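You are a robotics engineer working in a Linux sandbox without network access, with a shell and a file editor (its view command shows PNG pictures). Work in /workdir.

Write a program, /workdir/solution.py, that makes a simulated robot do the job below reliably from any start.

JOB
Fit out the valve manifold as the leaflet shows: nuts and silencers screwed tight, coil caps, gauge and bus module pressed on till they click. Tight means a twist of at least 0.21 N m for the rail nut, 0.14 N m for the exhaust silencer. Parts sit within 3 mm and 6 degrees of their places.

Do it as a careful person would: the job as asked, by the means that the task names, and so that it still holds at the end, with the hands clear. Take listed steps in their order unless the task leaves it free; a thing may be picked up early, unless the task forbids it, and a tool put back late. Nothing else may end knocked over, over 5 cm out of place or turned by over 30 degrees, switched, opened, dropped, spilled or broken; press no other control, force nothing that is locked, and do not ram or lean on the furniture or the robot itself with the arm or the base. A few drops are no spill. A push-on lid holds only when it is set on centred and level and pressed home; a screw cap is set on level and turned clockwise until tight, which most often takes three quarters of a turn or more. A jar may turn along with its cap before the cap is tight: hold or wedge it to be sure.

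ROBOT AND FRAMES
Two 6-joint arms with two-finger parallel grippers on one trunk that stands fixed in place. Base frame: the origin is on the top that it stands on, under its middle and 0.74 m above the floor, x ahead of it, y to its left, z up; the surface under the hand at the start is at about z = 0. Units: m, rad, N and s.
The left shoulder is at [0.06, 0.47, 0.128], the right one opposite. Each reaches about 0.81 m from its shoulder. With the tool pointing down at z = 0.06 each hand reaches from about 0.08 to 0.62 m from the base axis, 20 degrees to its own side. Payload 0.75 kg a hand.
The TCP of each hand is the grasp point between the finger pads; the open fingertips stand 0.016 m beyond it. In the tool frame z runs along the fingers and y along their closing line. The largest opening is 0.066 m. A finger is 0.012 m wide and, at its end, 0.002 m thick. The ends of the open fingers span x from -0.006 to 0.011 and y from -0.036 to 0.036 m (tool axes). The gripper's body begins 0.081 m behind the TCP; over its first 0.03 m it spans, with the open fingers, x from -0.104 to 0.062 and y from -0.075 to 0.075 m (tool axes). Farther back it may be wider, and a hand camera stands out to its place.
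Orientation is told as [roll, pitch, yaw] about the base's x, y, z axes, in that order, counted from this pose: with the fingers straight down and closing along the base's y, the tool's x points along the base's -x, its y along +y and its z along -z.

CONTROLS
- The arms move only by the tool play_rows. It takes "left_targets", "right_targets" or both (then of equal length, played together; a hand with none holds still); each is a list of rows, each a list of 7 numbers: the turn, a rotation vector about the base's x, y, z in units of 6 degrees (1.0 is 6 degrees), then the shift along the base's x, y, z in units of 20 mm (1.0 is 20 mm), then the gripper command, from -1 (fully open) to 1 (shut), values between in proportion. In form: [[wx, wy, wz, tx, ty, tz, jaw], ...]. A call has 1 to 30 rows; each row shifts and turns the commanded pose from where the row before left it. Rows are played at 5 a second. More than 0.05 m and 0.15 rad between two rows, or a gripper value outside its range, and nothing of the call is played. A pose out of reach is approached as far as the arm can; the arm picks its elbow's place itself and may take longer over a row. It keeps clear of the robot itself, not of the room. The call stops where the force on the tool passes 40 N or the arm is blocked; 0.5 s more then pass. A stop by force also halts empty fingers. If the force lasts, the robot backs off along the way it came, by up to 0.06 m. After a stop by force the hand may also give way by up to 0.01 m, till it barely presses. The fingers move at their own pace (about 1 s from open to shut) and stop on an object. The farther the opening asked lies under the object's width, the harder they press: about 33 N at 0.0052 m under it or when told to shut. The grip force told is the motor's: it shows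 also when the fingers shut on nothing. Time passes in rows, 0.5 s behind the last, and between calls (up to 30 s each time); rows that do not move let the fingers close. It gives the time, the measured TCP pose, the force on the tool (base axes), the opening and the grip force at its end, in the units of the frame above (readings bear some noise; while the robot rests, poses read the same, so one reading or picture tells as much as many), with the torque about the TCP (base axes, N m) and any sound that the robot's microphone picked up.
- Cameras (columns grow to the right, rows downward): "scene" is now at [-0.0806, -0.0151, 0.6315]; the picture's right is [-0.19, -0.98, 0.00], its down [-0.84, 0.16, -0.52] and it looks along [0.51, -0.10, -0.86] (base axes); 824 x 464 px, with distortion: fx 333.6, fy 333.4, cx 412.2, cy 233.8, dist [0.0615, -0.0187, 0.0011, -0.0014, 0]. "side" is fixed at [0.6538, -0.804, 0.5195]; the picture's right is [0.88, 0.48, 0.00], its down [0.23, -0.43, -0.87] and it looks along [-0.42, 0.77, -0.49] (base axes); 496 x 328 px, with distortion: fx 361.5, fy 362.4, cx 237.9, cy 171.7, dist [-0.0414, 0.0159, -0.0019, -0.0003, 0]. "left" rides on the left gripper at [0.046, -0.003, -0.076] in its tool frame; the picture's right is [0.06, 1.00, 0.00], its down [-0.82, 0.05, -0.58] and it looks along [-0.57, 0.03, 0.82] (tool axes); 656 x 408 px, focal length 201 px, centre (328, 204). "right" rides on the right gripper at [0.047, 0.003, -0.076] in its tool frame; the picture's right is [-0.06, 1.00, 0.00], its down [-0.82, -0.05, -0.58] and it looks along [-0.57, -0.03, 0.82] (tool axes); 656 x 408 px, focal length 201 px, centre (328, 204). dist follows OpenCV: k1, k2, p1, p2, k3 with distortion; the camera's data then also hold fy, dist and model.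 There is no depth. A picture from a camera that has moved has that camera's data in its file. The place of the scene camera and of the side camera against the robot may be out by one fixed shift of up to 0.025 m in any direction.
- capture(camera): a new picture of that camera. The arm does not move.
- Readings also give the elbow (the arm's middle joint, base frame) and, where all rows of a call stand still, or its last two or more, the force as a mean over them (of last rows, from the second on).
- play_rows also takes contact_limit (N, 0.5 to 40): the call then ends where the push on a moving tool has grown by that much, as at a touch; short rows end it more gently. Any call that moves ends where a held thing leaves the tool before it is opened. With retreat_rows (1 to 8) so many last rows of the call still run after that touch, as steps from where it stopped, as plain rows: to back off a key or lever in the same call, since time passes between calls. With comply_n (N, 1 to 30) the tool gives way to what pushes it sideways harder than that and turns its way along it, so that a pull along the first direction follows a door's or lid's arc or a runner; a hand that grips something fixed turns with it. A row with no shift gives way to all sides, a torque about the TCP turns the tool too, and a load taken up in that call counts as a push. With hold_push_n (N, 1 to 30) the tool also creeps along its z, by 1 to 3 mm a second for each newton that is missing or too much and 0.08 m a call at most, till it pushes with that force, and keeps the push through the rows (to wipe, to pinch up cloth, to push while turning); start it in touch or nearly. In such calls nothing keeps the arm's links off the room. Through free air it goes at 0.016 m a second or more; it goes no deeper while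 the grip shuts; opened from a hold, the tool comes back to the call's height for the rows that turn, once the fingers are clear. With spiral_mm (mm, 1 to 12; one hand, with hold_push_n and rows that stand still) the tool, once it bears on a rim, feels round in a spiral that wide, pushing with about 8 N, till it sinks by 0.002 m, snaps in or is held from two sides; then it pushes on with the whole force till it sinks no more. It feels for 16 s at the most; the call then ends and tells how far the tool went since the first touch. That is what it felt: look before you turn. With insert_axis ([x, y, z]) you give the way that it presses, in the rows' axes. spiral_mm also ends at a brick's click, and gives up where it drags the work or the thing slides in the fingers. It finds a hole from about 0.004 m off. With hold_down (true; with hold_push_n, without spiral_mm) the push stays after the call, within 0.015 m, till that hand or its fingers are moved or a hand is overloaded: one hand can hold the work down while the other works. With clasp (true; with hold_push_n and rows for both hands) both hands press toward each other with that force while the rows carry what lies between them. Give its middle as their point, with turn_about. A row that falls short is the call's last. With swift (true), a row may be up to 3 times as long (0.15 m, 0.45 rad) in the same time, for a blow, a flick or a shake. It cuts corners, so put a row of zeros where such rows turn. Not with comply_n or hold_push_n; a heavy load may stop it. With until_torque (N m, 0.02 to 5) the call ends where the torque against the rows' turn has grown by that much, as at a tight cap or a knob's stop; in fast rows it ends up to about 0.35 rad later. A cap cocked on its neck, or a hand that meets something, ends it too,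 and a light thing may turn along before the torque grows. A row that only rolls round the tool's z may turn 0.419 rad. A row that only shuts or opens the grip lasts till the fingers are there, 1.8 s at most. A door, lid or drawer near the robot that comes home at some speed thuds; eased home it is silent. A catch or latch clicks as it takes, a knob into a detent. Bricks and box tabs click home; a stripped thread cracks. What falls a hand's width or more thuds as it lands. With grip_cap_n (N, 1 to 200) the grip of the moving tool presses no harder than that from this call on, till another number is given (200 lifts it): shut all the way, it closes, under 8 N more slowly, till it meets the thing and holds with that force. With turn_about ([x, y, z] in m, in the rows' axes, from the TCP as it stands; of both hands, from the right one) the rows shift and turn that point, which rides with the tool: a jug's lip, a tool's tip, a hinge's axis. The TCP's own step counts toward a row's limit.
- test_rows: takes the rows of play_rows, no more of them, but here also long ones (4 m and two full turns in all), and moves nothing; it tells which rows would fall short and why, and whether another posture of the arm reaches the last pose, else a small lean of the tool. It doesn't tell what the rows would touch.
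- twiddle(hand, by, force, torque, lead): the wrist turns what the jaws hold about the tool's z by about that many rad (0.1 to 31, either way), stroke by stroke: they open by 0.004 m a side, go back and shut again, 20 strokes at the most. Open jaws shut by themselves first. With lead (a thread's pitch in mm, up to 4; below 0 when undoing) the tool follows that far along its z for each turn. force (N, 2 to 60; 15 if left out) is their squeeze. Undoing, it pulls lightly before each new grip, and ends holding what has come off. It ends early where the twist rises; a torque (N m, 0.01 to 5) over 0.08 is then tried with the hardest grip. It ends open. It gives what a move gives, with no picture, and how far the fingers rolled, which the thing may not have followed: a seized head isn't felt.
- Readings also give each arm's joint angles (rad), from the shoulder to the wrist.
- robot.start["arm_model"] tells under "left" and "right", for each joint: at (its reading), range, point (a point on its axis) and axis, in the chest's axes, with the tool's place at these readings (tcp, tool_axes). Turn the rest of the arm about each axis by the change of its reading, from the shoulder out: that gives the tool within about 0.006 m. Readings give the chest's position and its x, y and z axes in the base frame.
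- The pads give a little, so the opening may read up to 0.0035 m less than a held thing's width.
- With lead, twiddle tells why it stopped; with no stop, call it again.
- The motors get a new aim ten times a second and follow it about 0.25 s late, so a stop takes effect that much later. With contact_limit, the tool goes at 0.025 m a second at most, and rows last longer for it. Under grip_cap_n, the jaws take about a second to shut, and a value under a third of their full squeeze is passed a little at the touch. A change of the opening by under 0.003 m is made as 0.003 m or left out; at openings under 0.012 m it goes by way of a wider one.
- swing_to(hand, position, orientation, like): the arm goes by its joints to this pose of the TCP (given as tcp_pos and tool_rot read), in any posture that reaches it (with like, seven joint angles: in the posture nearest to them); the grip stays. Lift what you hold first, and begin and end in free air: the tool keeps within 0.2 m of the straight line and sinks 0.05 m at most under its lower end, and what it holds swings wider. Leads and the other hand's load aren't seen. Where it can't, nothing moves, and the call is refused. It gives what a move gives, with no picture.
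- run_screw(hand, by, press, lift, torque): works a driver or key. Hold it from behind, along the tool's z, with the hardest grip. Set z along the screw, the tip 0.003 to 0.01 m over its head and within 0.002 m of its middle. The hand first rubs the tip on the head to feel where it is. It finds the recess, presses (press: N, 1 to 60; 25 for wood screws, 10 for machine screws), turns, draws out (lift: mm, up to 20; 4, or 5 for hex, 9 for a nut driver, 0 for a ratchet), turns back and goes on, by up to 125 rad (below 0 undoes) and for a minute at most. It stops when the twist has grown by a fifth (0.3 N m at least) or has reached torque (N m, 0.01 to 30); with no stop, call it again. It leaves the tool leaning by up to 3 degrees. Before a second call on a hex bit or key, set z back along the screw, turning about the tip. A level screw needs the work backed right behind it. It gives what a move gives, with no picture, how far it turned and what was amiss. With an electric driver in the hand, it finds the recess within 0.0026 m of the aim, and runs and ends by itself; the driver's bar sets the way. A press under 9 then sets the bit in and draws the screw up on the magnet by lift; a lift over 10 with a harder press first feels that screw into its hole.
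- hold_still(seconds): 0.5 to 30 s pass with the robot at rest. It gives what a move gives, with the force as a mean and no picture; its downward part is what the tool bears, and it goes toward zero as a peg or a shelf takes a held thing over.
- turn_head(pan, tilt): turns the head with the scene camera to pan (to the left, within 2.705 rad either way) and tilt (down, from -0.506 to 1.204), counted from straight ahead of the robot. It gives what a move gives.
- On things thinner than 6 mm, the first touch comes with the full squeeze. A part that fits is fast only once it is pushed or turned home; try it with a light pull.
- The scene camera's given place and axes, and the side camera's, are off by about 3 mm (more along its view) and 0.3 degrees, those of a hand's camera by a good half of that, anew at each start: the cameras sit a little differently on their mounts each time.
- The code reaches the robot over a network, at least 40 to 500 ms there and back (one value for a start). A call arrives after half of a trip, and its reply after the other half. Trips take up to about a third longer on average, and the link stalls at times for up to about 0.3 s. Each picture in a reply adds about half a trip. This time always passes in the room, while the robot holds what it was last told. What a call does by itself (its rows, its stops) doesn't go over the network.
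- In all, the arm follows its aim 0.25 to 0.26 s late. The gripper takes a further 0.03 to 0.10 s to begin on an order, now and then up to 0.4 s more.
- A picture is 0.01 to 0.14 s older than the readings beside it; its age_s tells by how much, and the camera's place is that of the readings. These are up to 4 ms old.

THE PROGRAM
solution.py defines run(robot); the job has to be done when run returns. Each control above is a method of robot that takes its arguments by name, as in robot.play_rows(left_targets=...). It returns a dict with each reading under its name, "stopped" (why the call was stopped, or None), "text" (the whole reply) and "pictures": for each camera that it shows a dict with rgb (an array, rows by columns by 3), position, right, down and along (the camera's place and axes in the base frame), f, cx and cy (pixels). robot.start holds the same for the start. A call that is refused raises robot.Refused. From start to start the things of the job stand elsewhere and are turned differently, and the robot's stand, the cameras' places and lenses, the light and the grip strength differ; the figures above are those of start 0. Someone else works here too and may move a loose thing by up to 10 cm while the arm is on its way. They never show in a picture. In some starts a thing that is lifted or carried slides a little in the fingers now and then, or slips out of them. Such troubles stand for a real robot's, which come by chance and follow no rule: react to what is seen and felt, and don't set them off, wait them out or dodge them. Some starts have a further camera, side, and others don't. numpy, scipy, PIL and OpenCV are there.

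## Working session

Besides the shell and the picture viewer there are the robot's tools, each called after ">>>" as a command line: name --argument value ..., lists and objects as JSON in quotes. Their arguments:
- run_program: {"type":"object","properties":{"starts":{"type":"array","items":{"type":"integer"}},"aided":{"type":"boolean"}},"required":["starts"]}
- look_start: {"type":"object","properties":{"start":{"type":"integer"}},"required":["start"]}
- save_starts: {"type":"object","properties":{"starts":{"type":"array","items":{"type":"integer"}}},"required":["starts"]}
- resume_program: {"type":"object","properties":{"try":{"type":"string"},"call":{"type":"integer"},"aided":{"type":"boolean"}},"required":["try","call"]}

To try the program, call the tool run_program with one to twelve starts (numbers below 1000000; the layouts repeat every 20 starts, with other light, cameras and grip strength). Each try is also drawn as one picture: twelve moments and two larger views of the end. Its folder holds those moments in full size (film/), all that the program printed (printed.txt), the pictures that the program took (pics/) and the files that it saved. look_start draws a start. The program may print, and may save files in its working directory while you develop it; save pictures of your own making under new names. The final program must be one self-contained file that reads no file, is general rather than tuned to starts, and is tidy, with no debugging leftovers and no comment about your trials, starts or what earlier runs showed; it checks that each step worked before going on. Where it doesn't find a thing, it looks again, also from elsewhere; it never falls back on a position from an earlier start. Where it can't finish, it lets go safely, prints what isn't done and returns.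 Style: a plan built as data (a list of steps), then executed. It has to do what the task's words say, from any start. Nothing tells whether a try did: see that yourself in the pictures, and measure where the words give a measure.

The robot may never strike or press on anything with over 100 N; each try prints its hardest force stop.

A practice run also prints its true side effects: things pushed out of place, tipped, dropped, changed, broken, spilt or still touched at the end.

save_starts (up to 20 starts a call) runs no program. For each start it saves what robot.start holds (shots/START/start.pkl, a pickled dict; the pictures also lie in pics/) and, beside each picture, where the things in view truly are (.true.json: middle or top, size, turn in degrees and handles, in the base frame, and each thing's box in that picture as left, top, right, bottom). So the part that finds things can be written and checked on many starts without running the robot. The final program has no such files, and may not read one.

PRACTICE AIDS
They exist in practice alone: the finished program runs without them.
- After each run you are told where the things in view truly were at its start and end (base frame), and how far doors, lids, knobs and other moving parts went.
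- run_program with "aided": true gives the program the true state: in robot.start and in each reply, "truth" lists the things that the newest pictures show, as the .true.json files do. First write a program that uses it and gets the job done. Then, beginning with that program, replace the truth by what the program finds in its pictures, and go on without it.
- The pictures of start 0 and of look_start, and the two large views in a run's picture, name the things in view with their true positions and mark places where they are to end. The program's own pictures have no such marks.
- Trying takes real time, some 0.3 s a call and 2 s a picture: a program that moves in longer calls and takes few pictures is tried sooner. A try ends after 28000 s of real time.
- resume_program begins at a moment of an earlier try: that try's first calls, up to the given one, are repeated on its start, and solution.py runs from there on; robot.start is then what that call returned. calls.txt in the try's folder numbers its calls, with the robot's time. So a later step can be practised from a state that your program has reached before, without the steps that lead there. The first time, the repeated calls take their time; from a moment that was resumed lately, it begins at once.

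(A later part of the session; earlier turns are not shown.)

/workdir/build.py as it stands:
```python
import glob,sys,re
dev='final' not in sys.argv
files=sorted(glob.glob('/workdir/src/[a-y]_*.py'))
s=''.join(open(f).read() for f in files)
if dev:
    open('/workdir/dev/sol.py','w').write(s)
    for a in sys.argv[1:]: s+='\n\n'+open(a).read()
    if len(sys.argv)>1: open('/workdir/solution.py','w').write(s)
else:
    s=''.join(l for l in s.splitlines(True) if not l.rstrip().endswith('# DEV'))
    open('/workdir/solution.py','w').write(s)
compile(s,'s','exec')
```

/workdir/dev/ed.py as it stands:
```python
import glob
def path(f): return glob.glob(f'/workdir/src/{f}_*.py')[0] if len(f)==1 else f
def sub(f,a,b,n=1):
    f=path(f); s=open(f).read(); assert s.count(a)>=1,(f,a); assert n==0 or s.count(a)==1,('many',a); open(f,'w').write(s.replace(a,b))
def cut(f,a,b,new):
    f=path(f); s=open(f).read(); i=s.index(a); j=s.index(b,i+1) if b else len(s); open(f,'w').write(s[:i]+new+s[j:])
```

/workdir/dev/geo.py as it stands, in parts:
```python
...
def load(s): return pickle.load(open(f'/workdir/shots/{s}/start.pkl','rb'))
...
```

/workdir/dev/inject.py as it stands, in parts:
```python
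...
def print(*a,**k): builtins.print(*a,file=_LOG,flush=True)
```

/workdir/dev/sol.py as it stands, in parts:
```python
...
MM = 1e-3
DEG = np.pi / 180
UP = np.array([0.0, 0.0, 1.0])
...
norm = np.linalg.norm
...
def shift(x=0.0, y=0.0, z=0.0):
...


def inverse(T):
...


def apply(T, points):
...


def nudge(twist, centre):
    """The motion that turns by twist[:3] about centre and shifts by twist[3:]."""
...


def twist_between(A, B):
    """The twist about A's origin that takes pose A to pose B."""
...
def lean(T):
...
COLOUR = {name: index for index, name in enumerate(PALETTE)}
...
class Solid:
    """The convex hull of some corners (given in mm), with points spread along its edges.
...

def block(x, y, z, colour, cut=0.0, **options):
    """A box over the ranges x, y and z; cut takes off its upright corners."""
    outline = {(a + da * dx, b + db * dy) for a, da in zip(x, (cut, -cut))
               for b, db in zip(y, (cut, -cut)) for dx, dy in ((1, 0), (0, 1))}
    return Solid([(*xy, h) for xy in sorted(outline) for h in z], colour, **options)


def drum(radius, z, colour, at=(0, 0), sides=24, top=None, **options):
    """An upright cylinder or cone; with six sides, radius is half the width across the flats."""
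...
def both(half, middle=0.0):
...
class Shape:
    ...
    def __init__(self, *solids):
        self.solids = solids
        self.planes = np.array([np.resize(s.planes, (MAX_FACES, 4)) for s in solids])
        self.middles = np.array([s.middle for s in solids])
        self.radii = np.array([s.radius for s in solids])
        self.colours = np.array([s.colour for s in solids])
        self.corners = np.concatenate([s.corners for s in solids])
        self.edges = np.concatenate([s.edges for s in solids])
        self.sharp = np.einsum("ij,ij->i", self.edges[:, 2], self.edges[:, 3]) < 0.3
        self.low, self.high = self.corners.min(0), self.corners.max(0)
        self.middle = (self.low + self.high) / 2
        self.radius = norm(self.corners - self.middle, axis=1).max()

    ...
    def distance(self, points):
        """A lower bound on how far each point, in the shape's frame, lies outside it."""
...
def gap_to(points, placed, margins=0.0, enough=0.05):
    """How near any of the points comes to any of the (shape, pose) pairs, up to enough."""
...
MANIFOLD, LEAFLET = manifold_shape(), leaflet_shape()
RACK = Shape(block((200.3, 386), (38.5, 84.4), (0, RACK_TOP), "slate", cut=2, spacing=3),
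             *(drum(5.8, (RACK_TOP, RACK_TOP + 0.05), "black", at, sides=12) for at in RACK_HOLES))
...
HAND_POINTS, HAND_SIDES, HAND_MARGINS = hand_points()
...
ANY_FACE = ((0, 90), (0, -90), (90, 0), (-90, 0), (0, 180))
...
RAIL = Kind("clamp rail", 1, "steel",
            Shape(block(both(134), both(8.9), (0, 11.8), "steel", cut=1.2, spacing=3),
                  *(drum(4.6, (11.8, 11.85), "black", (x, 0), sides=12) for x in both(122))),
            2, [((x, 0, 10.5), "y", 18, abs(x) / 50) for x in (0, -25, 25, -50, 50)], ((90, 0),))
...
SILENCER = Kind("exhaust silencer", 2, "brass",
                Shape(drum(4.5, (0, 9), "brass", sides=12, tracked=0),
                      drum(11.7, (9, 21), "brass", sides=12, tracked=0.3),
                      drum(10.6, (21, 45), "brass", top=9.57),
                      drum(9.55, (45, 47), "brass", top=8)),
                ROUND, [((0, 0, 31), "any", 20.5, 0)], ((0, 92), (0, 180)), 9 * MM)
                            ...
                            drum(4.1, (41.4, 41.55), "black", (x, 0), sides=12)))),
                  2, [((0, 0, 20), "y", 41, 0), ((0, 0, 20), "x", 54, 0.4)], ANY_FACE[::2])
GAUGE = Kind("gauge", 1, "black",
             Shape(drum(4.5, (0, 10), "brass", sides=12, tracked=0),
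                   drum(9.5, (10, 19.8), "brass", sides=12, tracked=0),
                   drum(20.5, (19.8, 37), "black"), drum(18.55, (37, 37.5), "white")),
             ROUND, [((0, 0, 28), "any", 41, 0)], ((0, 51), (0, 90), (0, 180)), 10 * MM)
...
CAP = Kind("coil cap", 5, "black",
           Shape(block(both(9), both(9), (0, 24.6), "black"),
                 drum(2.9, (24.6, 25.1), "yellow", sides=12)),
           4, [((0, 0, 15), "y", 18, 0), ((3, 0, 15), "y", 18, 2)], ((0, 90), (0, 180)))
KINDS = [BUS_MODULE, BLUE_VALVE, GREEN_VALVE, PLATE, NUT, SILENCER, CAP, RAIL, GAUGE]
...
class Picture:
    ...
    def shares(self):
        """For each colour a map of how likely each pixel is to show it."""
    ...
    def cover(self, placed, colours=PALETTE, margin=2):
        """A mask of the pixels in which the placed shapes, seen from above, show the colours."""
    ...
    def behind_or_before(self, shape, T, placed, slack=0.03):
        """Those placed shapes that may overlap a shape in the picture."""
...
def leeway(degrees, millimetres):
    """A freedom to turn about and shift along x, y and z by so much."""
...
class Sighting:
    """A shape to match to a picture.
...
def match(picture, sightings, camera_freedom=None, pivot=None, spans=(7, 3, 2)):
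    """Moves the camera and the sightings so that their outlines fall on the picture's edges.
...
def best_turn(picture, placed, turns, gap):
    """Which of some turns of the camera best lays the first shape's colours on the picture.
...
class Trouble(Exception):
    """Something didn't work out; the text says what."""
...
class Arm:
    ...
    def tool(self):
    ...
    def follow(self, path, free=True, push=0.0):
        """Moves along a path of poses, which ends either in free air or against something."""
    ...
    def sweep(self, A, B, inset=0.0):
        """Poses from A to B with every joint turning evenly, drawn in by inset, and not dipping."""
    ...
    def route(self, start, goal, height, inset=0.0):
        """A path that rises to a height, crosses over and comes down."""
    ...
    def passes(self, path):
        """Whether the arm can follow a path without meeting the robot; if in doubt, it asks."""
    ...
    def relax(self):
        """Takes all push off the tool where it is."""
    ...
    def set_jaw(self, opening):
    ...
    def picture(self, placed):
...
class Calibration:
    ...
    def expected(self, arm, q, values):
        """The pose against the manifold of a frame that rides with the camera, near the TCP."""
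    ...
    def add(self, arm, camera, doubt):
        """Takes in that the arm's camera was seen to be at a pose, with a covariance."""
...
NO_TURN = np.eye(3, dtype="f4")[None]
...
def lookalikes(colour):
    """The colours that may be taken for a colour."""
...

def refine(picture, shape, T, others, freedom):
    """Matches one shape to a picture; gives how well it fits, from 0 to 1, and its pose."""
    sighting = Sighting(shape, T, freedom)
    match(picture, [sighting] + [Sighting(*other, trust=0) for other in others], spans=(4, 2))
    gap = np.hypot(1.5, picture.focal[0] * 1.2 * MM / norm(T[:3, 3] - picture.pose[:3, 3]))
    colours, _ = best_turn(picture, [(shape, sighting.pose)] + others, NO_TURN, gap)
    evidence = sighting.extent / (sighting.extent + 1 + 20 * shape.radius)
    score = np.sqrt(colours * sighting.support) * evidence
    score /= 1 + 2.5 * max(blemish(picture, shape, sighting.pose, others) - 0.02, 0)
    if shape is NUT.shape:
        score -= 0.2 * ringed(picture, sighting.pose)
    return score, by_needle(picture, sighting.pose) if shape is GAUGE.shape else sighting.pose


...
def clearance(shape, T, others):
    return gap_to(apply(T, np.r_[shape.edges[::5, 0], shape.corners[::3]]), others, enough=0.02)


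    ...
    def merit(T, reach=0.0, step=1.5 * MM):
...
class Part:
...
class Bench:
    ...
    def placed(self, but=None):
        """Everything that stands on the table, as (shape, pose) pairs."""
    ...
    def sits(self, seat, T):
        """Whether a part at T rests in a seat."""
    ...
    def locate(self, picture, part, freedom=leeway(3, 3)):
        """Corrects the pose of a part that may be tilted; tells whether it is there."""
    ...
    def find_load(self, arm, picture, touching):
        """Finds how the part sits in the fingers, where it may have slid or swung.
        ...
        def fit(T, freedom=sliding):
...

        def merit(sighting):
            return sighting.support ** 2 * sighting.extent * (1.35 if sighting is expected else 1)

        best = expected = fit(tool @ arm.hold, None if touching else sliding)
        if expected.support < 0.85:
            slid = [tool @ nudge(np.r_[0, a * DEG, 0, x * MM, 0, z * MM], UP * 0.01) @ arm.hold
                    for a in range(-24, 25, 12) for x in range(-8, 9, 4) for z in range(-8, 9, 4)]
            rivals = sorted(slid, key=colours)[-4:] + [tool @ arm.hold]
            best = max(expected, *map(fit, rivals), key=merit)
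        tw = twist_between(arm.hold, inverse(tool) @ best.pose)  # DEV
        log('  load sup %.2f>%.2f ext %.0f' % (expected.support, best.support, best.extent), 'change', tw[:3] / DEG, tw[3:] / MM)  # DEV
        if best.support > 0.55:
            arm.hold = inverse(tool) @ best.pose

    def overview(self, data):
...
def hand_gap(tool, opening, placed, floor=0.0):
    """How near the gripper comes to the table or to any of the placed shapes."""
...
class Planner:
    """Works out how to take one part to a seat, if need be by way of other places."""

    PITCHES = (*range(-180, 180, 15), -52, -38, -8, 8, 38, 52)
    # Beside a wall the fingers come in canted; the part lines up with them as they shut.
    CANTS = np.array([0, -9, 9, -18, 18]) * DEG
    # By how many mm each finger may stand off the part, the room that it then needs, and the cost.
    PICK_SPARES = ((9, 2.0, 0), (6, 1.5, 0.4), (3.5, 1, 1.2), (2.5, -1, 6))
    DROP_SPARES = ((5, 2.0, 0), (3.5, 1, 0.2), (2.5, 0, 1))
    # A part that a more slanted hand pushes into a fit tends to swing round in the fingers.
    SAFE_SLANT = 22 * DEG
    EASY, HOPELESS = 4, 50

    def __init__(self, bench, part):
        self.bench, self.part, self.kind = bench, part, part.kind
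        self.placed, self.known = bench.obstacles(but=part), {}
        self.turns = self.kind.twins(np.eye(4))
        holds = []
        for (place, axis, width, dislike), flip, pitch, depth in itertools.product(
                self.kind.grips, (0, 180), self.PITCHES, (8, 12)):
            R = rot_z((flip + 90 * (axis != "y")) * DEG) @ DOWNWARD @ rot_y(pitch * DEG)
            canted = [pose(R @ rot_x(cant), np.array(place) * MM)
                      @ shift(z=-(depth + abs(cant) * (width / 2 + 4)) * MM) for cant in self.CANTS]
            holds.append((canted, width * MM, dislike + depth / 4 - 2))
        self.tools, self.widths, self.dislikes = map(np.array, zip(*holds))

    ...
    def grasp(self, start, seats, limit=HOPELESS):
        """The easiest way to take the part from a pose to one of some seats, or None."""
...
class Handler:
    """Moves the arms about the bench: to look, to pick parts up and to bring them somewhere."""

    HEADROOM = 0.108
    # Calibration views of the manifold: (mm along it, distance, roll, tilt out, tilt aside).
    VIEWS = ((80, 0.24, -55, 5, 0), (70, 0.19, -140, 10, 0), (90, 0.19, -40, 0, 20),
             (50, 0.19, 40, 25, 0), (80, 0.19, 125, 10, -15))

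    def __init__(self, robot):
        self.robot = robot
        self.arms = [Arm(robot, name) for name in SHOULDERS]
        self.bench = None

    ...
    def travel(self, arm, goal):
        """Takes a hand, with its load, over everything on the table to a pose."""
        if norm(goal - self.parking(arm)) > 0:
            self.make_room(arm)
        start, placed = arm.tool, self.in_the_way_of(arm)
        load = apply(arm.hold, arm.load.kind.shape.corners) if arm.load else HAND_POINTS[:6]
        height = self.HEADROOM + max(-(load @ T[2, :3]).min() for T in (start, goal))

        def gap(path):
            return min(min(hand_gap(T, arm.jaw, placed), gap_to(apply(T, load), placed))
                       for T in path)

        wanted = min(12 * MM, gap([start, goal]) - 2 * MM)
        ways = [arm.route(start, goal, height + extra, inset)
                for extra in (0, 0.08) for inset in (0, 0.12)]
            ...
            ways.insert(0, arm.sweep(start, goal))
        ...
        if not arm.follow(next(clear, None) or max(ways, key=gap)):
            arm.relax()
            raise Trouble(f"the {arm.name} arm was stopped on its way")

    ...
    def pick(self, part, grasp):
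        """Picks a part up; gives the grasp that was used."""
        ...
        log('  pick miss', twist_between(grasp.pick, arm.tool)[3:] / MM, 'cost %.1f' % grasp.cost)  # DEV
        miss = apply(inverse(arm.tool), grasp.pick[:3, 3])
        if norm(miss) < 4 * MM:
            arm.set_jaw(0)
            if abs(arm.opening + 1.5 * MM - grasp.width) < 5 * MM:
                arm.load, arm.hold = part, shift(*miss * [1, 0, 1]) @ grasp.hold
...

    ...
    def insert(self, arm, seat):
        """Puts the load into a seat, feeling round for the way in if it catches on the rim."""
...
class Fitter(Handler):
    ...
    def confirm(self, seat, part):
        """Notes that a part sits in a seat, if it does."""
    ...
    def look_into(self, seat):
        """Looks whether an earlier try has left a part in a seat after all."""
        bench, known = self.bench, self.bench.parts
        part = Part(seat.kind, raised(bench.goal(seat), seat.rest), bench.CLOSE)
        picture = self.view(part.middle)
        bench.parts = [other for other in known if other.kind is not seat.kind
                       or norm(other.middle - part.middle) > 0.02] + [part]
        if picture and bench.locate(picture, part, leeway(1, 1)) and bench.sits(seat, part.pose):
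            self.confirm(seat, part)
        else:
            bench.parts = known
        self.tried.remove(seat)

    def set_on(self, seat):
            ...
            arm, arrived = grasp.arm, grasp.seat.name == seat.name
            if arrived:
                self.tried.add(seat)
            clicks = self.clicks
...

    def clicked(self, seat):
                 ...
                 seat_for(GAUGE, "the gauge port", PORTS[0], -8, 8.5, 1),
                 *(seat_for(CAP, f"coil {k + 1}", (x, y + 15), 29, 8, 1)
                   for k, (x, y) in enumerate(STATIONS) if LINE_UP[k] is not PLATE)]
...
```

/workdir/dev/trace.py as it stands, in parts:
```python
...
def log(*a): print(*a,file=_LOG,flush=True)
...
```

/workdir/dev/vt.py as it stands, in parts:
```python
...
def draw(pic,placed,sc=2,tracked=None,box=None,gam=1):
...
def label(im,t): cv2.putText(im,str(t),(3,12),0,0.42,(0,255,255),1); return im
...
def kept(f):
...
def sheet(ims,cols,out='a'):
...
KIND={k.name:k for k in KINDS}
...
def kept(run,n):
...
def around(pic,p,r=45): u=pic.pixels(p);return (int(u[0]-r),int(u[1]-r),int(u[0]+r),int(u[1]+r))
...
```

View /workdir/v/a.png

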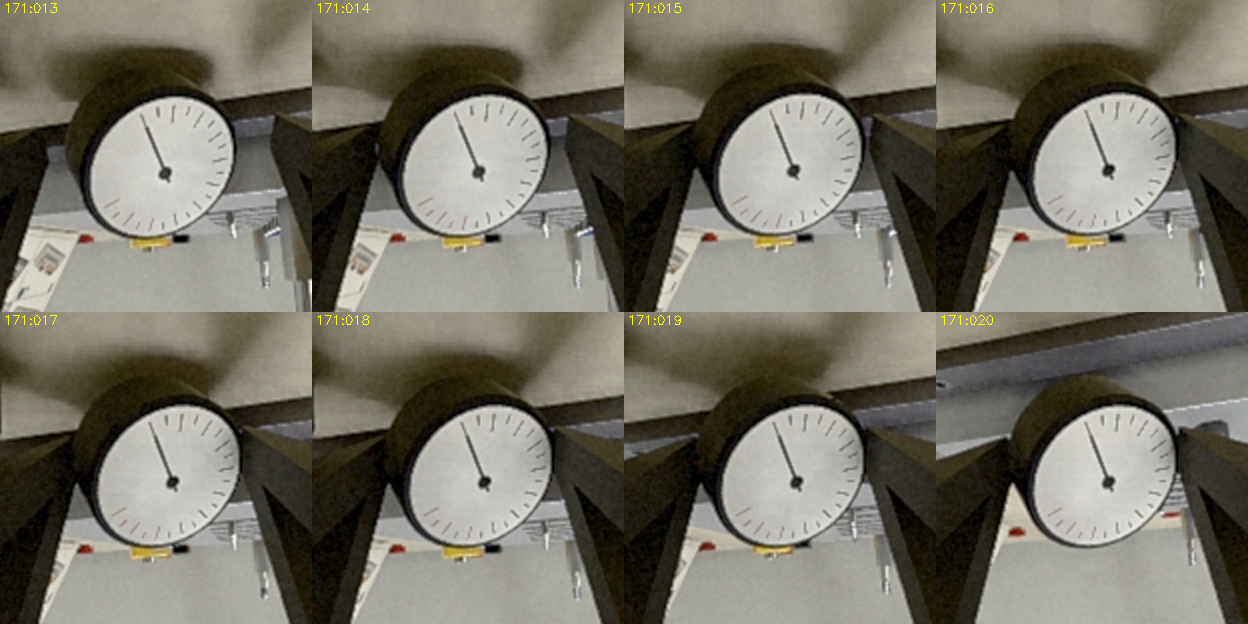

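```bash
cd /workdir && cat > dev/t106.py <<'E'
from rp import *
for K in KINDS:
    S=[s for s in seqs if s[0]['kind']==K.name];print(K.name,len(S));c=0
    for s in S:
        e=s[0];v=e['v']
        if (v[0]<.8 or abs(v[3])>2 or abs(v[8])>3.2) and K is not GAUGE and e['run'][-3:] not in('213','216','231'):
            d=pickle.load(open(f"runs/{e['run']}/k/{e['n']-1:03d}.pkl",'rb'));P=min((p[1] for p in d['parts'] if p[0]==K.name),key=lambda T:norm(T[:3,3]-d['tool'][:3,3]))
            L=inverse(P)@d['tool']
            print('  ',e['run'][-3:],e['n'],v[:2],np.array(v[3:9]),'cant %.0f'%(np.arcsin(L[2,1])/DEG),'lean %.0f'%(lean(P)/DEG),'then',[x['v'][1] for x in s[1:3]])
E
OMP_NUM_THREADS=1 python dev/t106.py | sed 's/  */ /g'
```

```text
bus module 38
 167 139 [0.53, 0.71] [-0.2 23.7 0.3 5.8 0. 0.3] cant -5 lean 176 then [0.72, 0.71]
 167 147 [0.69, 0.69] [ 0. -4.2 -0.3 -2. 0.1 3.5] cant 0 lean 179 then [0.78, 0.78]
 197 133 [1.0, 1.0] [-0.2 4. -0.1 1. 0. 3.6] cant 0 lean 0 then [1.0, 1.0]
blue valve 130
 167 46 [0.96, 0.96] [-0.5 5.8 0.2 1.4 0.2 5.4] cant -0 lean 0 then [0.98, 0.99]
 171 26 [0.97, 0.97] [ 0.5 -0. -0. 2. -0.3 -3.5] cant 0 lean 0 then [0.97, 0.96]
 174 25 [1.0, 1.0] [ 0.3 4.1 -0.2 0.2 -0.1 3.3] cant 0 lean 0 then [1.0, 1.0]
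 192 25 [0.97, 0.97] [-0.6 2.5 0.1 1. 0.3 4.2] cant -0 lean 0 then [0.97, 0.97]
 197 47 [0.43, 0.95] [ 0.4 7.2 -0. 4. -0.2 7.3] cant 0 lean 0 then [0.98, 0.89]
 215 64 [0.85, 0.85] [ 2.6 -2. -1.3 -0.3 -0.9 4.1] cant -0 lean 91 then [0.95, 0.92]
green valve 84
 215 57 [0.86, 0.86] [-0.2 1.6 -0.3 0.4 0. 3.3] cant -0 lean 2 then [0.98, 0.98]
blanking plate 45
rail nut 80
 188 100 [0.92, 0.92] [ 2.2 0.4 -0.5 1.5 -0.1 1.7] cant 9 lean 0 then [0.93, 0.92]
 228 121 [0.48, 0.87] [-0.9 6. -0.2 1.8 0.1 7.7] cant -18 lean 0 then [0.94, 0.95]
exhaust silencer 69
 174 119 [0.98, 0.98] [-2.2 -1. 0.1 -0.9 0.4 -1.9] cant 0 lean 0 then [0.99, 0.99]
 180 121 [0.99, 0.99] [-2.5 -1. 0.1 -1.7 0.4 -1. ] cant -0 lean 0 then [0.98, 0.98]
coil cap 283
 185 147 [0.7, 0.7] [ 0.1 1.7 -0.1 -0.9 0.1 0.1] cant 0 lean 0 then [0.85, 0.88]
 186 165 [0.73, 0.96] [-1.3 3.2 0.9 0.3 0.6 7.3] cant -18 lean 0 then [0.94, 0.94]
 214 230 [0.79, 0.79] [ 0. 2. -0.1 -1.5 -0. -1.7] cant 0 lean 0 then [0.96, 0.91]
clamp rail 82Traceback (most recent call last):
  File "/workdir/dev/t106.py", line 7, in <module>
    d=pickle.load(open(f"runs/{e['run']}/k/{e['n']-1:03d}.pkl",'rb'));P=min((p[1] for p in d['parts'] if p[0]==K.name),key=lambda T:norm(T[:3,3]-d['tool'][:3,3]))
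                                                                        ~~~^^^^^^^^^^^^^^^^^^^^^^^^^^^^^^^^^^^^^^^^^^^^^^^^^^^^^^^^^^^^^^^^^^^^^^^^^^^^^^^^^^^^^^^
ValueError: min() iterable argument is empty
```

```bash
cd /workdir && cat > dev/e50.py <<'E'
from ed import *
sub('b','''def block(x, y, z, colour, cut=0.0, **options):
    """A box over the ranges x, y and z; cut takes off its upright corners."""
    outline = {(a + da * dx, b + db * dy) for a, da in zip(x, (cut, -cut))
               for b, db in zip(y, (cut, -cut)) for dx, dy in ((1, 0), (0, 1))}
    return Solid([(*xy, h) for xy in sorted(outline) for h in z], colour, **options)
''','''def block(x, y, z, colour, cut=0.0, bevel=0.0, **options):
    """A box over the ranges x, y and z; cut takes off its upright edges, bevel the upper ones."""
    corners = {(a + da * (dx + inset), b + db * (dy + inset), h)
               for a, da in zip(x, (1, -1)) for b, db in zip(y, (1, -1))
               for dx, dy in ((cut, 0), (0, cut))
               for h, inset in ((z[0], 0), (z[1] - bevel, 0), (z[1], bevel))}
    return Solid(sorted(corners), colour, **options)
''')
sub('c','''block(both(9), both(9), (0, 24.6), "black"),
                 drum(2.9, (24.6, 25.1), "yellow", sides=12)),''','''block(both(9.05), both(9.05), (0, 25.3), "black", cut=1, bevel=1.7),
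                 drum(3.2, (25.3, 25.6), "yellow", sides=12)),''')
sub('c','''drum(9.5, (10, 19.8), "brass", sides=12, tracked=0),
                   drum(20.5, (19.8, 37), "black"), drum(18.55, (37, 37.5), "white")),''','''drum(9.5, (10, 19.4), "brass", sides=12, tracked=0),
                   drum(20.55, (19.4, 37.3), "black", top=20.15),
                   drum(18.57, (37.3, 37.4), "white")),''')
sub('k','29, 8, 1)','30, 8.7, 1.7)')
sub('h','''    # Beside a wall the fingers come in canted; the part lines up with them as they shut.''','''    # Beside a wall the fingers come in canted; a narrow part lines up with them as they shut.''')
sub('h','''                      @ shift(z=-(depth + abs(cant) * (width / 2 + 4)) * MM) for cant in self.CANTS]''','''                      @ shift(z=-(depth + abs(cant) * (width / 2 + 4)) * MM)
                      for cant in self.CANTS * (width < 30)]''')
sub('i','''        miss = apply(inverse(arm.tool), grasp.pick[:3, 3])
        if norm(miss) < 4 * MM:
            arm.set_jaw(0)
''','''        miss = apply(inverse(arm.tool), part.middle) - apply(grasp.hold, part.kind.shape.middle)
        if norm((arm.tool - grasp.pick)[:3, 3]) < 4 * MM:
            arm.set_jaw(0)
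''')
# travel
cut('i','''        load = apply(arm.hold, arm.load.kind.shape.corners) if''','''            arm.relax()
            raise Trouble(f"the {arm.name} arm was''','''        load = apply(arm.hold, arm.load.kind.shape.points) if arm.load else HAND_POINTS[:6]
        height = self.HEADROOM + max(-(load @ T[2, :3]).min() for T in (start, goal))

        def gap(T):
            return min(hand_gap(T, arm.jaw, placed), gap_to(apply(T, load), placed))

        ends = [(T[:3, 3], min(gap(T) - 2 * MM, self.BERTH)) for T in (start, goal)]

        def lack(path):
            """How much room is lacking along a path; less is needed near a cramped end."""
            return max(min(self.BERTH, *(room + norm(T[:3, 3] - end) / 12 for end, room in ends))
                       - gap(T) for T in path)

        ways = [arm.route(start, goal, height + extra, inset)
                for extra in (0, 0.08) for inset in (0, 0.12)]
        if norm(twist_between(start, goal) / np.repeat([1.0, 0.05], 3)) < 1:
            ways.insert(0, arm.sweep(start, goal))
        clear = (way for way in ways if lack(way) < 0 and arm.passes(way))
        way = next(clear, None) or min(ways, key=lambda way: lack(way) - 0.01 * arm.passes(way))
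        way is ways[0] or log('  detour', [w is way for w in ways].index(True), np.array([lack(w) for w in ways]) / MM)  # DEV
        if not arm.follow(way):
''')
sub('i','    HEADROOM = 0.108\n','    HEADROOM, BERTH = 0.108, 0.012\n')
sub('b','''        self.sharp = np''','''        self.points = np.r_[self.edges[::5, 0], self.corners[::3]]
        self.sharp = np''')
sub('f','''gap_to(apply(T, np.r_[shape.edges[::5, 0], shape.corners[::3]]), others, enough=0.02)''','''gap_to(apply(T, shape.points), others, enough=0.02)''')
E
cd dev && python e50.py && cd .. && python build.py && python - <<'E'
import sys;sys.path[:0]=['dev']
from vt import *
for k in KINDS: print(k.name,len(k.shape.points),len(k.shape.corners),k.shape.points.min(0)/MM,k.shape.points.max(0)/MM,[len(s.planes) for s in k.shape.solids])
print([len(s.planes) for s in MANIFOLD.solids+RACK.solids])
E
```

```text
bus module 163 160 [-27.35 -20.5    0.  ] [27.35 20.5  41.55] [10, 14, 14, 14, 14, 14, 14]
blue valve 122 32 [-10. -26.   0.] [10. 26. 38.] [6, 6, 6, 6]
green valve 122 32 [-10. -26.   0.] [10. 26. 38.] [6, 6, 6, 6]
blanking plate 79 16 [-10. -26.   0.] [10. 26. 34.] [6, 6]
rail nut 103 120 [-13.86 -13.86   0.  ] [13.86 13.86 16.05] [26, 14, 14, 14]
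exhaust silencer 202 144 [-11.57 -11.57   0.  ] [11.57 11.57 47.  ] [14, 14, 26, 26]
coil cap 73 48 [-9.05 -9.05  0.  ] [ 9.05  9.05 25.6 ] [18, 14]
clamp rail 125 64 [-134.    -8.9    0. ] [134.     8.9   11.85] [10, 14, 14]
gauge 159 144 [-20.49 -20.49   0.  ] [20.49 20.49 37.4 ] [14, 14, 26, 26]
[6, 10, 6, 10, 6, 6, 10, 6, 6, 10, 6, 6, 10, 6, 6, 10, 6, 6, 10, 6, 6, 8, 10, 8, 10, 18, 18, 18, 10, 14, 14, 14]
```

```bash
cd /workdir && cat > dev/e51.py <<'E'
from ed import *
sub('f','''def refine(picture''','''def buried(shape, T, others):
    """Whether a shape at T would lie deep inside something else."""
    core = apply(T, (shape.edges[::5, 0] + shape.middle) / 2)
    return any(np.mean(other.distance(apply(inverse(place), core)) < 0) > 0.3
               for other, place in others)


def refine(picture''')
sub('f','''    score = np.sqrt(colours * sighting.support) * evidence
''','''    score = np.sqrt(colours * sighting.support) * evidence
    score *= not buried(shape, sighting.pose, others)
''')
sub('j','''            if arrived:
                self.tried.add(seat)''','''            if grasp.seat.name.startswith(seat.name):
                self.tried.add(seat)''')
sub('j','''        """Looks whether an earlier try has left a part in a seat after all."""''','''        """Looks whether an earlier try has left a part in a seat after all.

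        One with a dial counts as loose till it has clicked, since it may have to be turned.
        """''')
sub('j','''        if picture and bench.locate(picture, part, leeway(1, 1)) and bench.sits(seat, part.pose):
            self.confirm(seat, part)
        else:
            bench.parts = known
''','''        seen = picture and bench.locate(picture, part, leeway(1, 1))
        if not (seen and bench.sits(seat, part.pose)):
            bench.parts = known
        elif not seat.dial or self.clicked(seat):
            self.confirm(seat, part)
''')
sub('c','''((0, 0, 20), "x", 54, 0.4)], ANY_FACE[::2])''','''((0, 0, 20), "x", 54, 0.4)],
                  (*ANY_FACE[::2], (149.5, 0)))''')
sub('g','''            return sighting.support ** 2 * sighting.extent * (1.35 if sighting is expected else 1)
''','''            moved = norm(apply(sighting.pose - expected.pose, shape.points), axis=1).mean()
            doubt = 1 if sighting is expected else 1.25 + (moved / 0.012) ** 2
            return sighting.support ** 2 * sighting.extent / doubt
''')
E
cd dev && python e51.py && cd .. && python build.py && cat > dev/t107.py <<'E'
from rp import *
sol.log=lambda *a:L.append(a);L=[]
for K in KINDS:
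    n=0;res=[]
    for e in out:
        if e['kind']!=K.name or e['v'][0]>=.85 or K is RAIL or (K is CAP and e['T'][2,3]<.04) or (e['run'][-3:]=='229' and e['n'] not in(117,122,135)): continue
        pic=kept(e['run'],e['n']);tool=pic.d['tool'];arm=type('A',(),{})();arm.load=Part(K,None);arm.tool=tool;arm.hold=e['before']
        if K is CAP: arm.hold=nudge(np.array([0,-1.9*DEG,0,.85*MM,0,-1.8*MM]),apply(arm.hold,K.shape.middle))@arm.hold
        pic.b.find_load(arm,pic,bool(e['v'][-1]));T=tool@arm.hold;n+=1
        err=lambda T:np.r_[norm(apply(T,K.shape.middle)-e['truth'][0])/MM,lean(T)/DEG-e['truth'][1]].round(1) if e['truth'] else None
        d=norm(apply(T-e['T'],K.shape.points),axis=1).mean()/MM
        if d>3 or e['truth'] and (err(T)[0]>3 or abs(err(T)[1])>6): res.append(f"  {pic.name} touch{e['v'][-1]} {L[-1][0]} diff {d:.0f} old {err(e['T'])} {e['v'][:2]} new {err(T)}")
    print(K.name,n,*res,sep='\n')
E
OMP_NUM_THREADS=1 python dev/t107.py | sed 's/  */ /g'
```

```text
bus module
7
 167:139 touch0 load sup 0.79>0.99 ext 169 diff 11 old None [0.53, 0.71] new None
 167:140 touch0 load sup 0.63>0.98 ext 169 diff 11 old None [0.72, 0.72] new None
 167:141 touch0 load sup 0.64>0.99 ext 169 diff 11 old None [0.71, 0.71] new None
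 167:147 touch0 load sup 0.49>0.77 ext 168 diff 6 old None [0.69, 0.69] new None
 167:149 touch0 load sup 0.73>0.73 ext 168 diff 3 old None [0.78, 0.78] new None
blue valve
6
green valve
15
blanking plate
22
rail nut
7
 167:085 touch1 load sup 0.71>0.95 ext 89 diff 1 old [ 2.1 16.5] [0.7, 0.9] new [1.9 8.8]
 228:121 touch0 load sup 0.45>0.78 ext 82 diff 5 old [ 1.6 -1.8] [0.48, 0.87] new [ 6.1 -6.1]
exhaust silencer
5
 229:122 touch1 load sup 0.54>0.92 ext 75 diff 0 old [ 6. 24.] [0.53, 0.92] new [ 6.1 23.7]
coil cap
60
 169:208 touch1 load sup 0.64>0.80 ext 32 diff 12 old [11.8 8.2] [0.77, 0.98] new [ 1.1 -1. ]
 169:212 touch1 load sup 0.67>0.94 ext 33 diff 20 old [11.8 8.2] [0.7, 0.98] new [9.1 4.5]
 183:142 touch1 load sup 0.84>0.95 ext 51 diff 4 old [ 4.1 -1.3] [0.84, 0.84] new [ 0.6 -1. ]
 183:172 touch1 load sup 0.80>0.96 ext 53 diff 4 old [ 1.8 -2.6] [0.84, 0.84] new [ 5.7 -1.8]
 185:155 touch1 load sup 0.55>0.75 ext 56 diff 4 old [ 1. -2.3] [0.77, 0.77] new [ 3.5 -2.3]
 186:165 touch0 load sup 0.76>0.93 ext 48 diff 4 old [1.7 1.2] [0.73, 0.96] new [ 3.1 -0.3]
 189:190 touch1 load sup 0.78>0.94 ext 54 diff 6 old [ 2. -2.7] [0.8, 0.8] new [ 4.5 -1.2]
 213:218 touch1 load sup 0.75>0.75 ext 48 diff 5 old [4.4 0.4] [0.72, 0.92] new [1.2 0. ]
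 213:219 touch0 load sup 0.83>1.00 ext 52 diff 5 old [ 2.1 -1.3] [0.8, 1.0] new [2.4 2. ]
 216:231 touch0 load sup 1.00>1.00 ext 44 diff 10 old [ 6.6 -22.7] [0.77, 0.85] new [ 8.4 -20.8]
 218:199 touch1 load sup 0.75>0.92 ext 54 diff 5 old [ 2.4 -1.8] [0.64, 0.64] new [ 2.6 -1.1]
 219:200 touch1 load sup 0.71>0.71 ext 49 diff 8 old [ 9.4 28.9] [0.7, 0.96] new [2.1 0.6]
 219:201 touch0 load sup 0.21>0.95 ext 52 diff 6 old [ 0.7 -1.2] [0.28, 1.0] new [ 6.6 -2.2]
clamp rail
0
gauge
58
 169:161 touch0 load sup 0.53>0.53 ext 161 diff 6 old None [0.55, 0.78] new None
 171:164 touch0 load sup 0.43>0.43 ext 176 diff 8 old None [0.43, 0.83] new None
 214:178 touch0 load sup 0.39>0.74 ext 185 diff 6 old None [0.33, 0.88] new None
 214:191 touch0 load sup 0.42>0.68 ext 190 diff 4 old None [0.38, 0.86] new None
 214:207 touch0 load sup 0.38>0.70 ext 187 diff 5 old None [0.37, 0.94] new None
 216:184 touch0 load sup 0.67>0.90 ext 175 diff 5 old None [0.66, 0.95] new None
 218:160 touch0 load sup 0.49>0.71 ext 188 diff 3 old None [0.51, 0.83] new None
 224:139 touch0 load sup 0.66>0.66 ext 184 diff 9 old None [0.65, 0.94] new None
```

```bash
cd /workdir && cat > dev/e52.py <<'E'
from ed import *
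cut('g','''        def merit(sighting):''','''        tw = twist_between(arm.hold''','''        def merit(sighting):
            covered = own[picture.cover([(shape, sighting.pose)], margin=0)].sum(dtype="f4")
            bonus = 1.35 if sighting is expected else 1
            return sighting.support ** 2 * np.sqrt(sighting.extent) * (covered + 100) * bonus

        best = expected = fit(tool @ arm.hold, None if touching else sliding)
        if expected.support < 0.85:
            colour = arm.load.kind.colour
            own = picture.shares[COLOUR[colour]] * ~picture.cover(others, lookalikes(colour))
            slid = [tool @ nudge(np.r_[0, a * DEG, 0, x * MM, 0, z * MM], UP * 0.01) @ arm.hold
                    for a in range(-24, 25, 12) for x in range(-8, 9, 4) for z in range(-8, 9, 4)]
            rivals = sorted(slid, key=colours)[-6:] + [tool @ arm.hold]
            best = max(expected, *map(fit, rivals), key=merit)
''')
E
cd dev && python e52.py && cd .. && python build.py && OMP_NUM_THREADS=1 python dev/t107.py | sed 's/  */ /g'
```

```text
bus module
7
 167:139 touch0 load sup 0.79>0.99 ext 169 diff 11 old None [0.53, 0.71] new None
 167:140 touch0 load sup 0.63>0.99 ext 169 diff 11 old None [0.72, 0.72] new None
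 167:141 touch0 load sup 0.64>0.99 ext 169 diff 11 old None [0.71, 0.71] new None
 167:147 touch0 load sup 0.49>0.77 ext 168 diff 6 old None [0.69, 0.69] new None
 167:149 touch0 load sup 0.73>0.73 ext 168 diff 3 old None [0.78, 0.78] new None
blue valve
6
green valve
15
blanking plate
22
rail nut
7
 167:085 touch1 load sup 0.71>0.95 ext 89 diff 1 old [ 2.1 16.5] [0.7, 0.9] new [1.9 8.8]
exhaust silencer
5
 229:122 touch1 load sup 0.54>0.92 ext 75 diff 0 old [ 6. 24.] [0.53, 0.92] new [ 6.1 23.7]
coil cap
60
 161:152 touch1 load sup 0.79>1.00 ext 39 diff 7 old [0.7 0.4] [0.79, 0.95] new [7.1 4.9]
 161:172 touch1 load sup 0.71>0.98 ext 40 diff 6 old [ 0.7 -0.4] [0.65, 0.87] new [5.7 0.4]
 169:208 touch1 load sup 0.64>0.93 ext 34 diff 2 old [11.8 8.2] [0.77, 0.98] new [10.1 11.1]
 169:212 touch1 load sup 0.67>0.94 ext 33 diff 20 old [11.8 8.2] [0.7, 0.98] new [9.1 4.5]
 169:222 touch1 load sup 0.73>0.94 ext 45 diff 5 old [ 1. -0.4] [0.7, 0.91] new [ 5. -1.]
 172:160 touch1 load sup 0.76>0.95 ext 56 diff 8 old [ 2.6 -1.9] [0.72, 0.72] new [ 5.9 -0.6]
 176:159 touch1 load sup 0.78>1.00 ext 36 diff 7 old [1.1 1.2] [0.76, 0.88] new [7.8 6. ]
 183:142 touch1 load sup 0.84>0.93 ext 55 diff 10 old [ 4.1 -1.3] [0.84, 0.84] new [ 5.9 -1.3]
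 183:172 touch1 load sup 0.80>0.96 ext 53 diff 4 old [ 1.8 -2.6] [0.84, 0.84] new [ 5.7 -1.8]
 184:158 touch1 load sup 0.79>0.91 ext 55 diff 7 old [ 1.5 -2.9] [0.78, 0.78] new [ 5.8 -2.4]
 185:155 touch1 load sup 0.55>0.81 ext 52 diff 7 old [ 1. -2.3] [0.77, 0.77] new [ 6.1 10.1]
 189:190 touch1 load sup 0.78>0.94 ext 54 diff 6 old [ 2. -2.7] [0.8, 0.8] new [ 4.5 -1.2]
 197:152 touch1 load sup 0.73>0.93 ext 59 diff 6 old [1.2 1.2] [0.68, 0.86] new [5. 1.6]
 213:218 touch1 load sup 0.75>0.91 ext 42 diff 3 old [4.4 0.4] [0.72, 0.92] new [ 7. -1.3]
 213:219 touch0 load sup 0.83>1.00 ext 52 diff 5 old [ 2.1 -1.3] [0.8, 1.0] new [2.4 2. ]
 213:222 touch1 load sup 0.71>0.93 ext 54 diff 8 old [1.3 0.8] [0.63, 0.83] new [ 7.1 -0.4]
 216:231 touch0 load sup 1.00>1.00 ext 44 diff 10 old [ 6.6 -22.7] [0.77, 0.85] new [ 8.4 -20.8]
 216:235 touch1 load sup 0.18>0.97 ext 54 diff 7 old [3.1 8.3] [0.14, 0.94] new [ 5.7 12.5]
 218:199 touch1 load sup 0.75>0.92 ext 54 diff 5 old [ 2.4 -1.8] [0.64, 0.64] new [ 2.6 -1.1]
 219:200 touch1 load sup 0.71>0.99 ext 42 diff 6 old [ 9.4 28.9] [0.7, 0.96] new [ 3.3 12.2]
 219:201 touch0 load sup 0.21>1.00 ext 52 diff 4 old [ 0.7 -1.2] [0.28, 1.0] new [ 4.4 -4.5]
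 224:186 touch1 load sup 0.78>1.00 ext 37 diff 4 old [ 2.1 -1.8] [0.78, 0.78] new [5.8 6.7]
clamp rail
0
gauge
58
 171:164 touch0 load sup 0.43>0.43 ext 176 diff 8 old None [0.43, 0.83] new None
 214:178 touch0 load sup 0.39>0.74 ext 185 diff 6 old None [0.33, 0.88] new None
 214:191 touch0 load sup 0.42>0.75 ext 188 diff 6 old None [0.38, 0.86] new None
 214:207 touch0 load sup 0.38>0.70 ext 187 diff 5 old None [0.37, 0.94] new None
 218:160 touch0 load sup 0.49>0.71 ext 188 diff 3 old None [0.51, 0.83] new None
 219:147 touch0 load sup 0.51>0.70 ext 152 diff 4 old None [0.47, 0.76] new None
```

```bash
cd /workdir && cat > dev/t108.py <<'E'
from rp import *
ims=[]
for e in out:
    if e['run'][-3:]=='229' and e['n'] in(122,123,127):
        pic=kept(e['run'],e['n']);tool=pic.d['tool'];S=SILENCER.shape;oth=pic.behind_or_before(S,e['T'],pic.b.placed())
        own=pic.shares[COLOUR['brass']]*~pic.cover(oth,lookalikes('brass'))
        def fit(T):
            sg=Sighting(S,T,np.kron(np.eye(2),tool[:3,:3])@leeway((1,3,1),(1.5,.5,1.2)),trust=.3);match(pic,[sg]+[Sighting(*o,trust=0) for o in oth]);return sg
        def show(n,T):
            print(pic.name,n,'col %.2f %.2f'%tuple(best_turn(pic,[(S,T)]+oth,NO_TURN,g)[0] for g in(4,9)),end=' ');sg=fit(T)
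            print('sup %.2f ext %.0f cov %.0f'%(sg.support,sg.extent,own[pic.cover([(S,sg.pose)],margin=0)].sum(dtype='f4')),'col %.2f %.2f'%tuple(best_turn(pic,[(S,sg.pose)]+oth,NO_TURN,g)[0] for g in(4,9)),'lean %.0f'%(lean(sg.pose)/DEG),'grip at',apply(inverse(tool)@sg.pose,[0,0,.031])/MM);ims.append(label(draw(pic,[(S,sg.pose)],2,box=around(pic,apply(tool,UP*.005),75)),n))
        show('old',e['T'])
        m=apply(e['T'],S.middle);c=[shift(*(e['truth'][0]-m))@nudge(np.r_[tool[:3,1]*a*DEG,0,0,0],m)@e['T'] for a in range(0,60)]
        T=min(c,key=lambda T:abs(lean(T)/DEG-e['truth'][1]));show('true',T)
        print('   before',apply(e['before'],[0,0,.031])/MM,'true-before pitch',twist_between(e['before'],inverse(tool)@T)[1]/DEG)
sheet(ims,6)
E
OMP_NUM_THREADS=1 python dev/t108.py
```

```text
229:122 old col 0.84 0.84 sup 0.90 ext 77 cov 12342 col 0.83 0.85 lean 22 grip at [-8.49  0.4   2.51]
229:122 true col 0.76 0.95 sup 0.88 ext 63 cov 12968 col 0.79 0.93 lean 1 grip at [-6.01  0.29  2.82]
   before [-3.16  0.21  5.07] true-before pitch 0.3998973147140737
229:123 old col 0.89 0.88 sup 0.92 ext 77 cov 12280 col 0.90 0.90 lean 4 grip at [-8.6   0.43  2.97]
229:123 true col 0.84 0.91 sup 0.92 ext 63 cov 12586 col 0.84 0.91 lean 23 grip at [-6.14  0.35  2.95]
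   before [-8.19  0.29  1.91] true-before pitch 23.599949434706442
229:127 old col 0.90 0.82 sup 0.71 ext 67 cov 11792 col 0.89 0.83 lean 2 grip at [-14.96   0.03   7.  ]
229:127 true col 0.80 0.84 sup 0.95 ext 52 cov 12837 col 0.84 0.92 lean 47 grip at [-10.65   0.02   3.69]
   before [-12.57   0.27   5.07] true-before pitch 48.699668653090676
```

View /workdir/v/a.png

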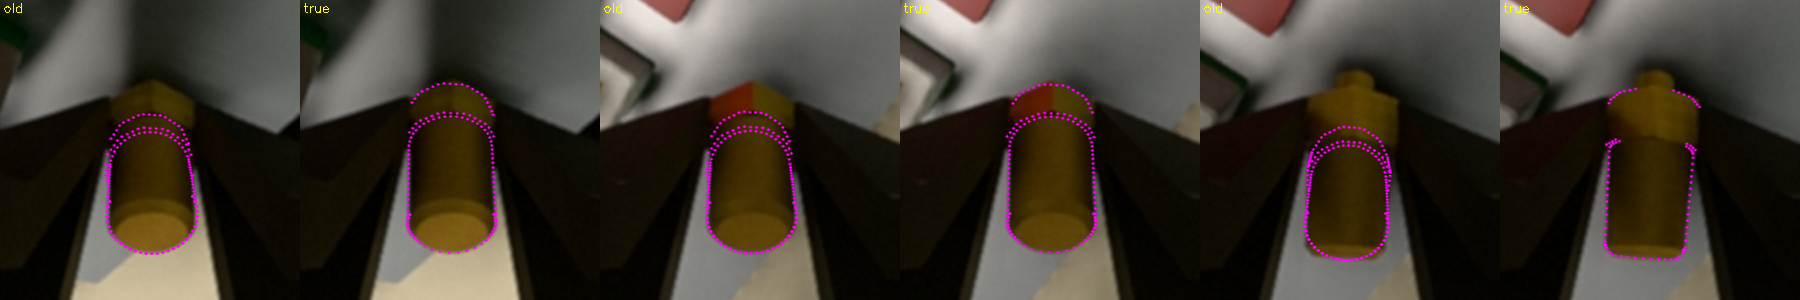

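```bash
cd /workdir && cat > dev/t109.py <<'E'
from rp import *
C=[]
for s in seqs:
  for i,e in enumerate(s):
    K=KIND[e['kind']];S=K.shape
    if not e['truth'] or norm(e['truth'][0]-apply(e['T'],S.middle))>.025 or K is RAIL or (K is CAP and e['T'][2,3]<.04): continue
    if e['v'][0]>=(.93 if K is CAP and e['v'][-1] else .85) or (e['run'][-3:]=='229' and K is SILENCER and e['n'] not in(117,122,126,135)): continue
    def fit(pic,T,fr=True):
        oth=pic.behind_or_before(S,T,pic.b.placed())
        sg=Sighting(S,T,np.kron(np.eye(2),pic.d['tool'][:3,:3])@leeway((1,3,1),(1.5,.5,1.2)) if fr else None,trust=.3);match(pic,[sg]+[Sighting(*o,trust=0) for o in oth]);return sg
    H=e['before']
    if K is CAP and i:
        p=kept(e['run'],e['n']-1)
        for _ in range(2): H=inverse(p.d['tool'])@fit(p,p.d['tool']@H).pose
    pic=kept(e['run'],e['n']);tool=pic.d['tool'];oth=pic.behind_or_before(S,tool@H,pic.b.placed())
    col=lambda T,g:best_turn(pic,[(S,T)]+oth,NO_TURN,g)[0]
    ex=fit(pic,tool@H,not e['v'][-1])
    if ex.support>=.85: continue
    fam=[[tool@nudge(np.r_[0,a*DEG,0,x*MM,0,z*MM],UP*.01)@H for x in range(-8,9,4) for z in range(-8,9,4)] for a in range(-24,25,12)]
    c4=np.array([[col(T,4) for T in f] for f in fam]);c8=np.array([[col(T,8) for T in f] for f in fam])
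    cand=[('e',ex),('s',fit(pic,tool@H))]+[('o',fit(pic,fam[k//25][k%25])) for k in np.argsort(c4.ravel())[-4:]]+[('f',fit(pic,f[c.argmax()])) for f,c in zip(fam,c4)]+[('g',fit(pic,f[c.argmax()])) for f,c in zip(fam,c8)]
    C.append((pic.name,K.name,e['v'][-1],[t for t,_ in cand],np.array([[g.support,g.extent,col(g.pose,4),col(g.pose,8),norm(apply(g.pose-tool@H,S.points),axis=1).mean()/MM,np.hypot(norm(apply(g.pose,S.middle)-e['truth'][0])/MM,(lean(g.pose)/DEG-e['truth'][1])/4)] for _,g in cand])))
pickle.dump(C,open('dev/cands.pkl','wb'));print(len(C))
E
cat > dev/t110.py <<'E'
import pickle,itertools,numpy as np
C=pickle.load(open('dev/cands.pkl','rb'));R=[]
for use,pe,pc,bonus,mv,mvt in itertools.product(('eso','esf','esg','esof'),(0,.5,1),(0,1,2),(1.15,1.35,1.6),(15,25,999),(8,12,18,999)):
    E=[]
    for n,k,t,tags,v in C:
        m=v[:,0]**2*v[:,1]**pe*v[:,3]**pc/(1+(v[:,4]/(mvt if t else mv))**2)*[x in use for x in tags];m[0]*=bonus if t else 1.1
        b=m.argmax();E.append(v[b if v[b,0]>.55 else 0,5])
    E=np.array(E);R.append((round(np.minimum(E,8).mean(),2),(E>4).sum(),use,pe,pc,bonus,mv,mvt,[(c[0],round(e)) for c,e in zip(C,E) if e>4]))
R.sort(key=lambda r:r[0])
for r in R[:8]: print(r)
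print([r for r in R if r[2:8]==('eso',1,0,1.35,999,999)]);print('oracle',np.mean([min(c[4][:,5].min(),8) for c in C]))
E
OMP_NUM_THREADS=1 python dev/t109.py && python dev/t110.py | sed 's/np.[a-z]*64//g'
```

```text
100
((1.36), (2), 'eso', 0, 0, 1.6, 15, 8, [('219:201', 6), ('229:126', 9)])
((1.36), (2), 'eso', 0, 0, 1.6, 25, 8, [('219:201', 6), ('229:126', 9)])
((1.36), (2), 'esf', 0, 0, 1.6, 25, 8, [('219:201', 6), ('229:126', 9)])
((1.36), (2), 'esf', 0, 0, 1.6, 25, 12, [('219:201', 6), ('229:126', 9)])
((1.36), (2), 'esg', 0, 0, 1.6, 15, 8, [('219:201', 6), ('229:126', 9)])
((1.36), (2), 'esg', 0, 0, 1.6, 15, 12, [('219:201', 6), ('229:126', 9)])
((1.36), (2), 'esg', 0, 0, 1.6, 15, 18, [('219:201', 6), ('229:126', 9)])
((1.36), (2), 'esg', 0, 0, 1.6, 25, 8, [('219:201', 6), ('229:126', 9)])
[((1.9), (11), 'eso', 1, 0, 1.35, 999, 999, [('169:208', 12), ('169:212', 8), ('172:160', 6), ('184:158', 6), ('213:222', 7), ('216:231', 7), ('216:235', 7), ('219:200', 5), ('219:201', 6), ('229:122', 9), ('229:126', 12)])]
oracle 1.0549217146396348
```

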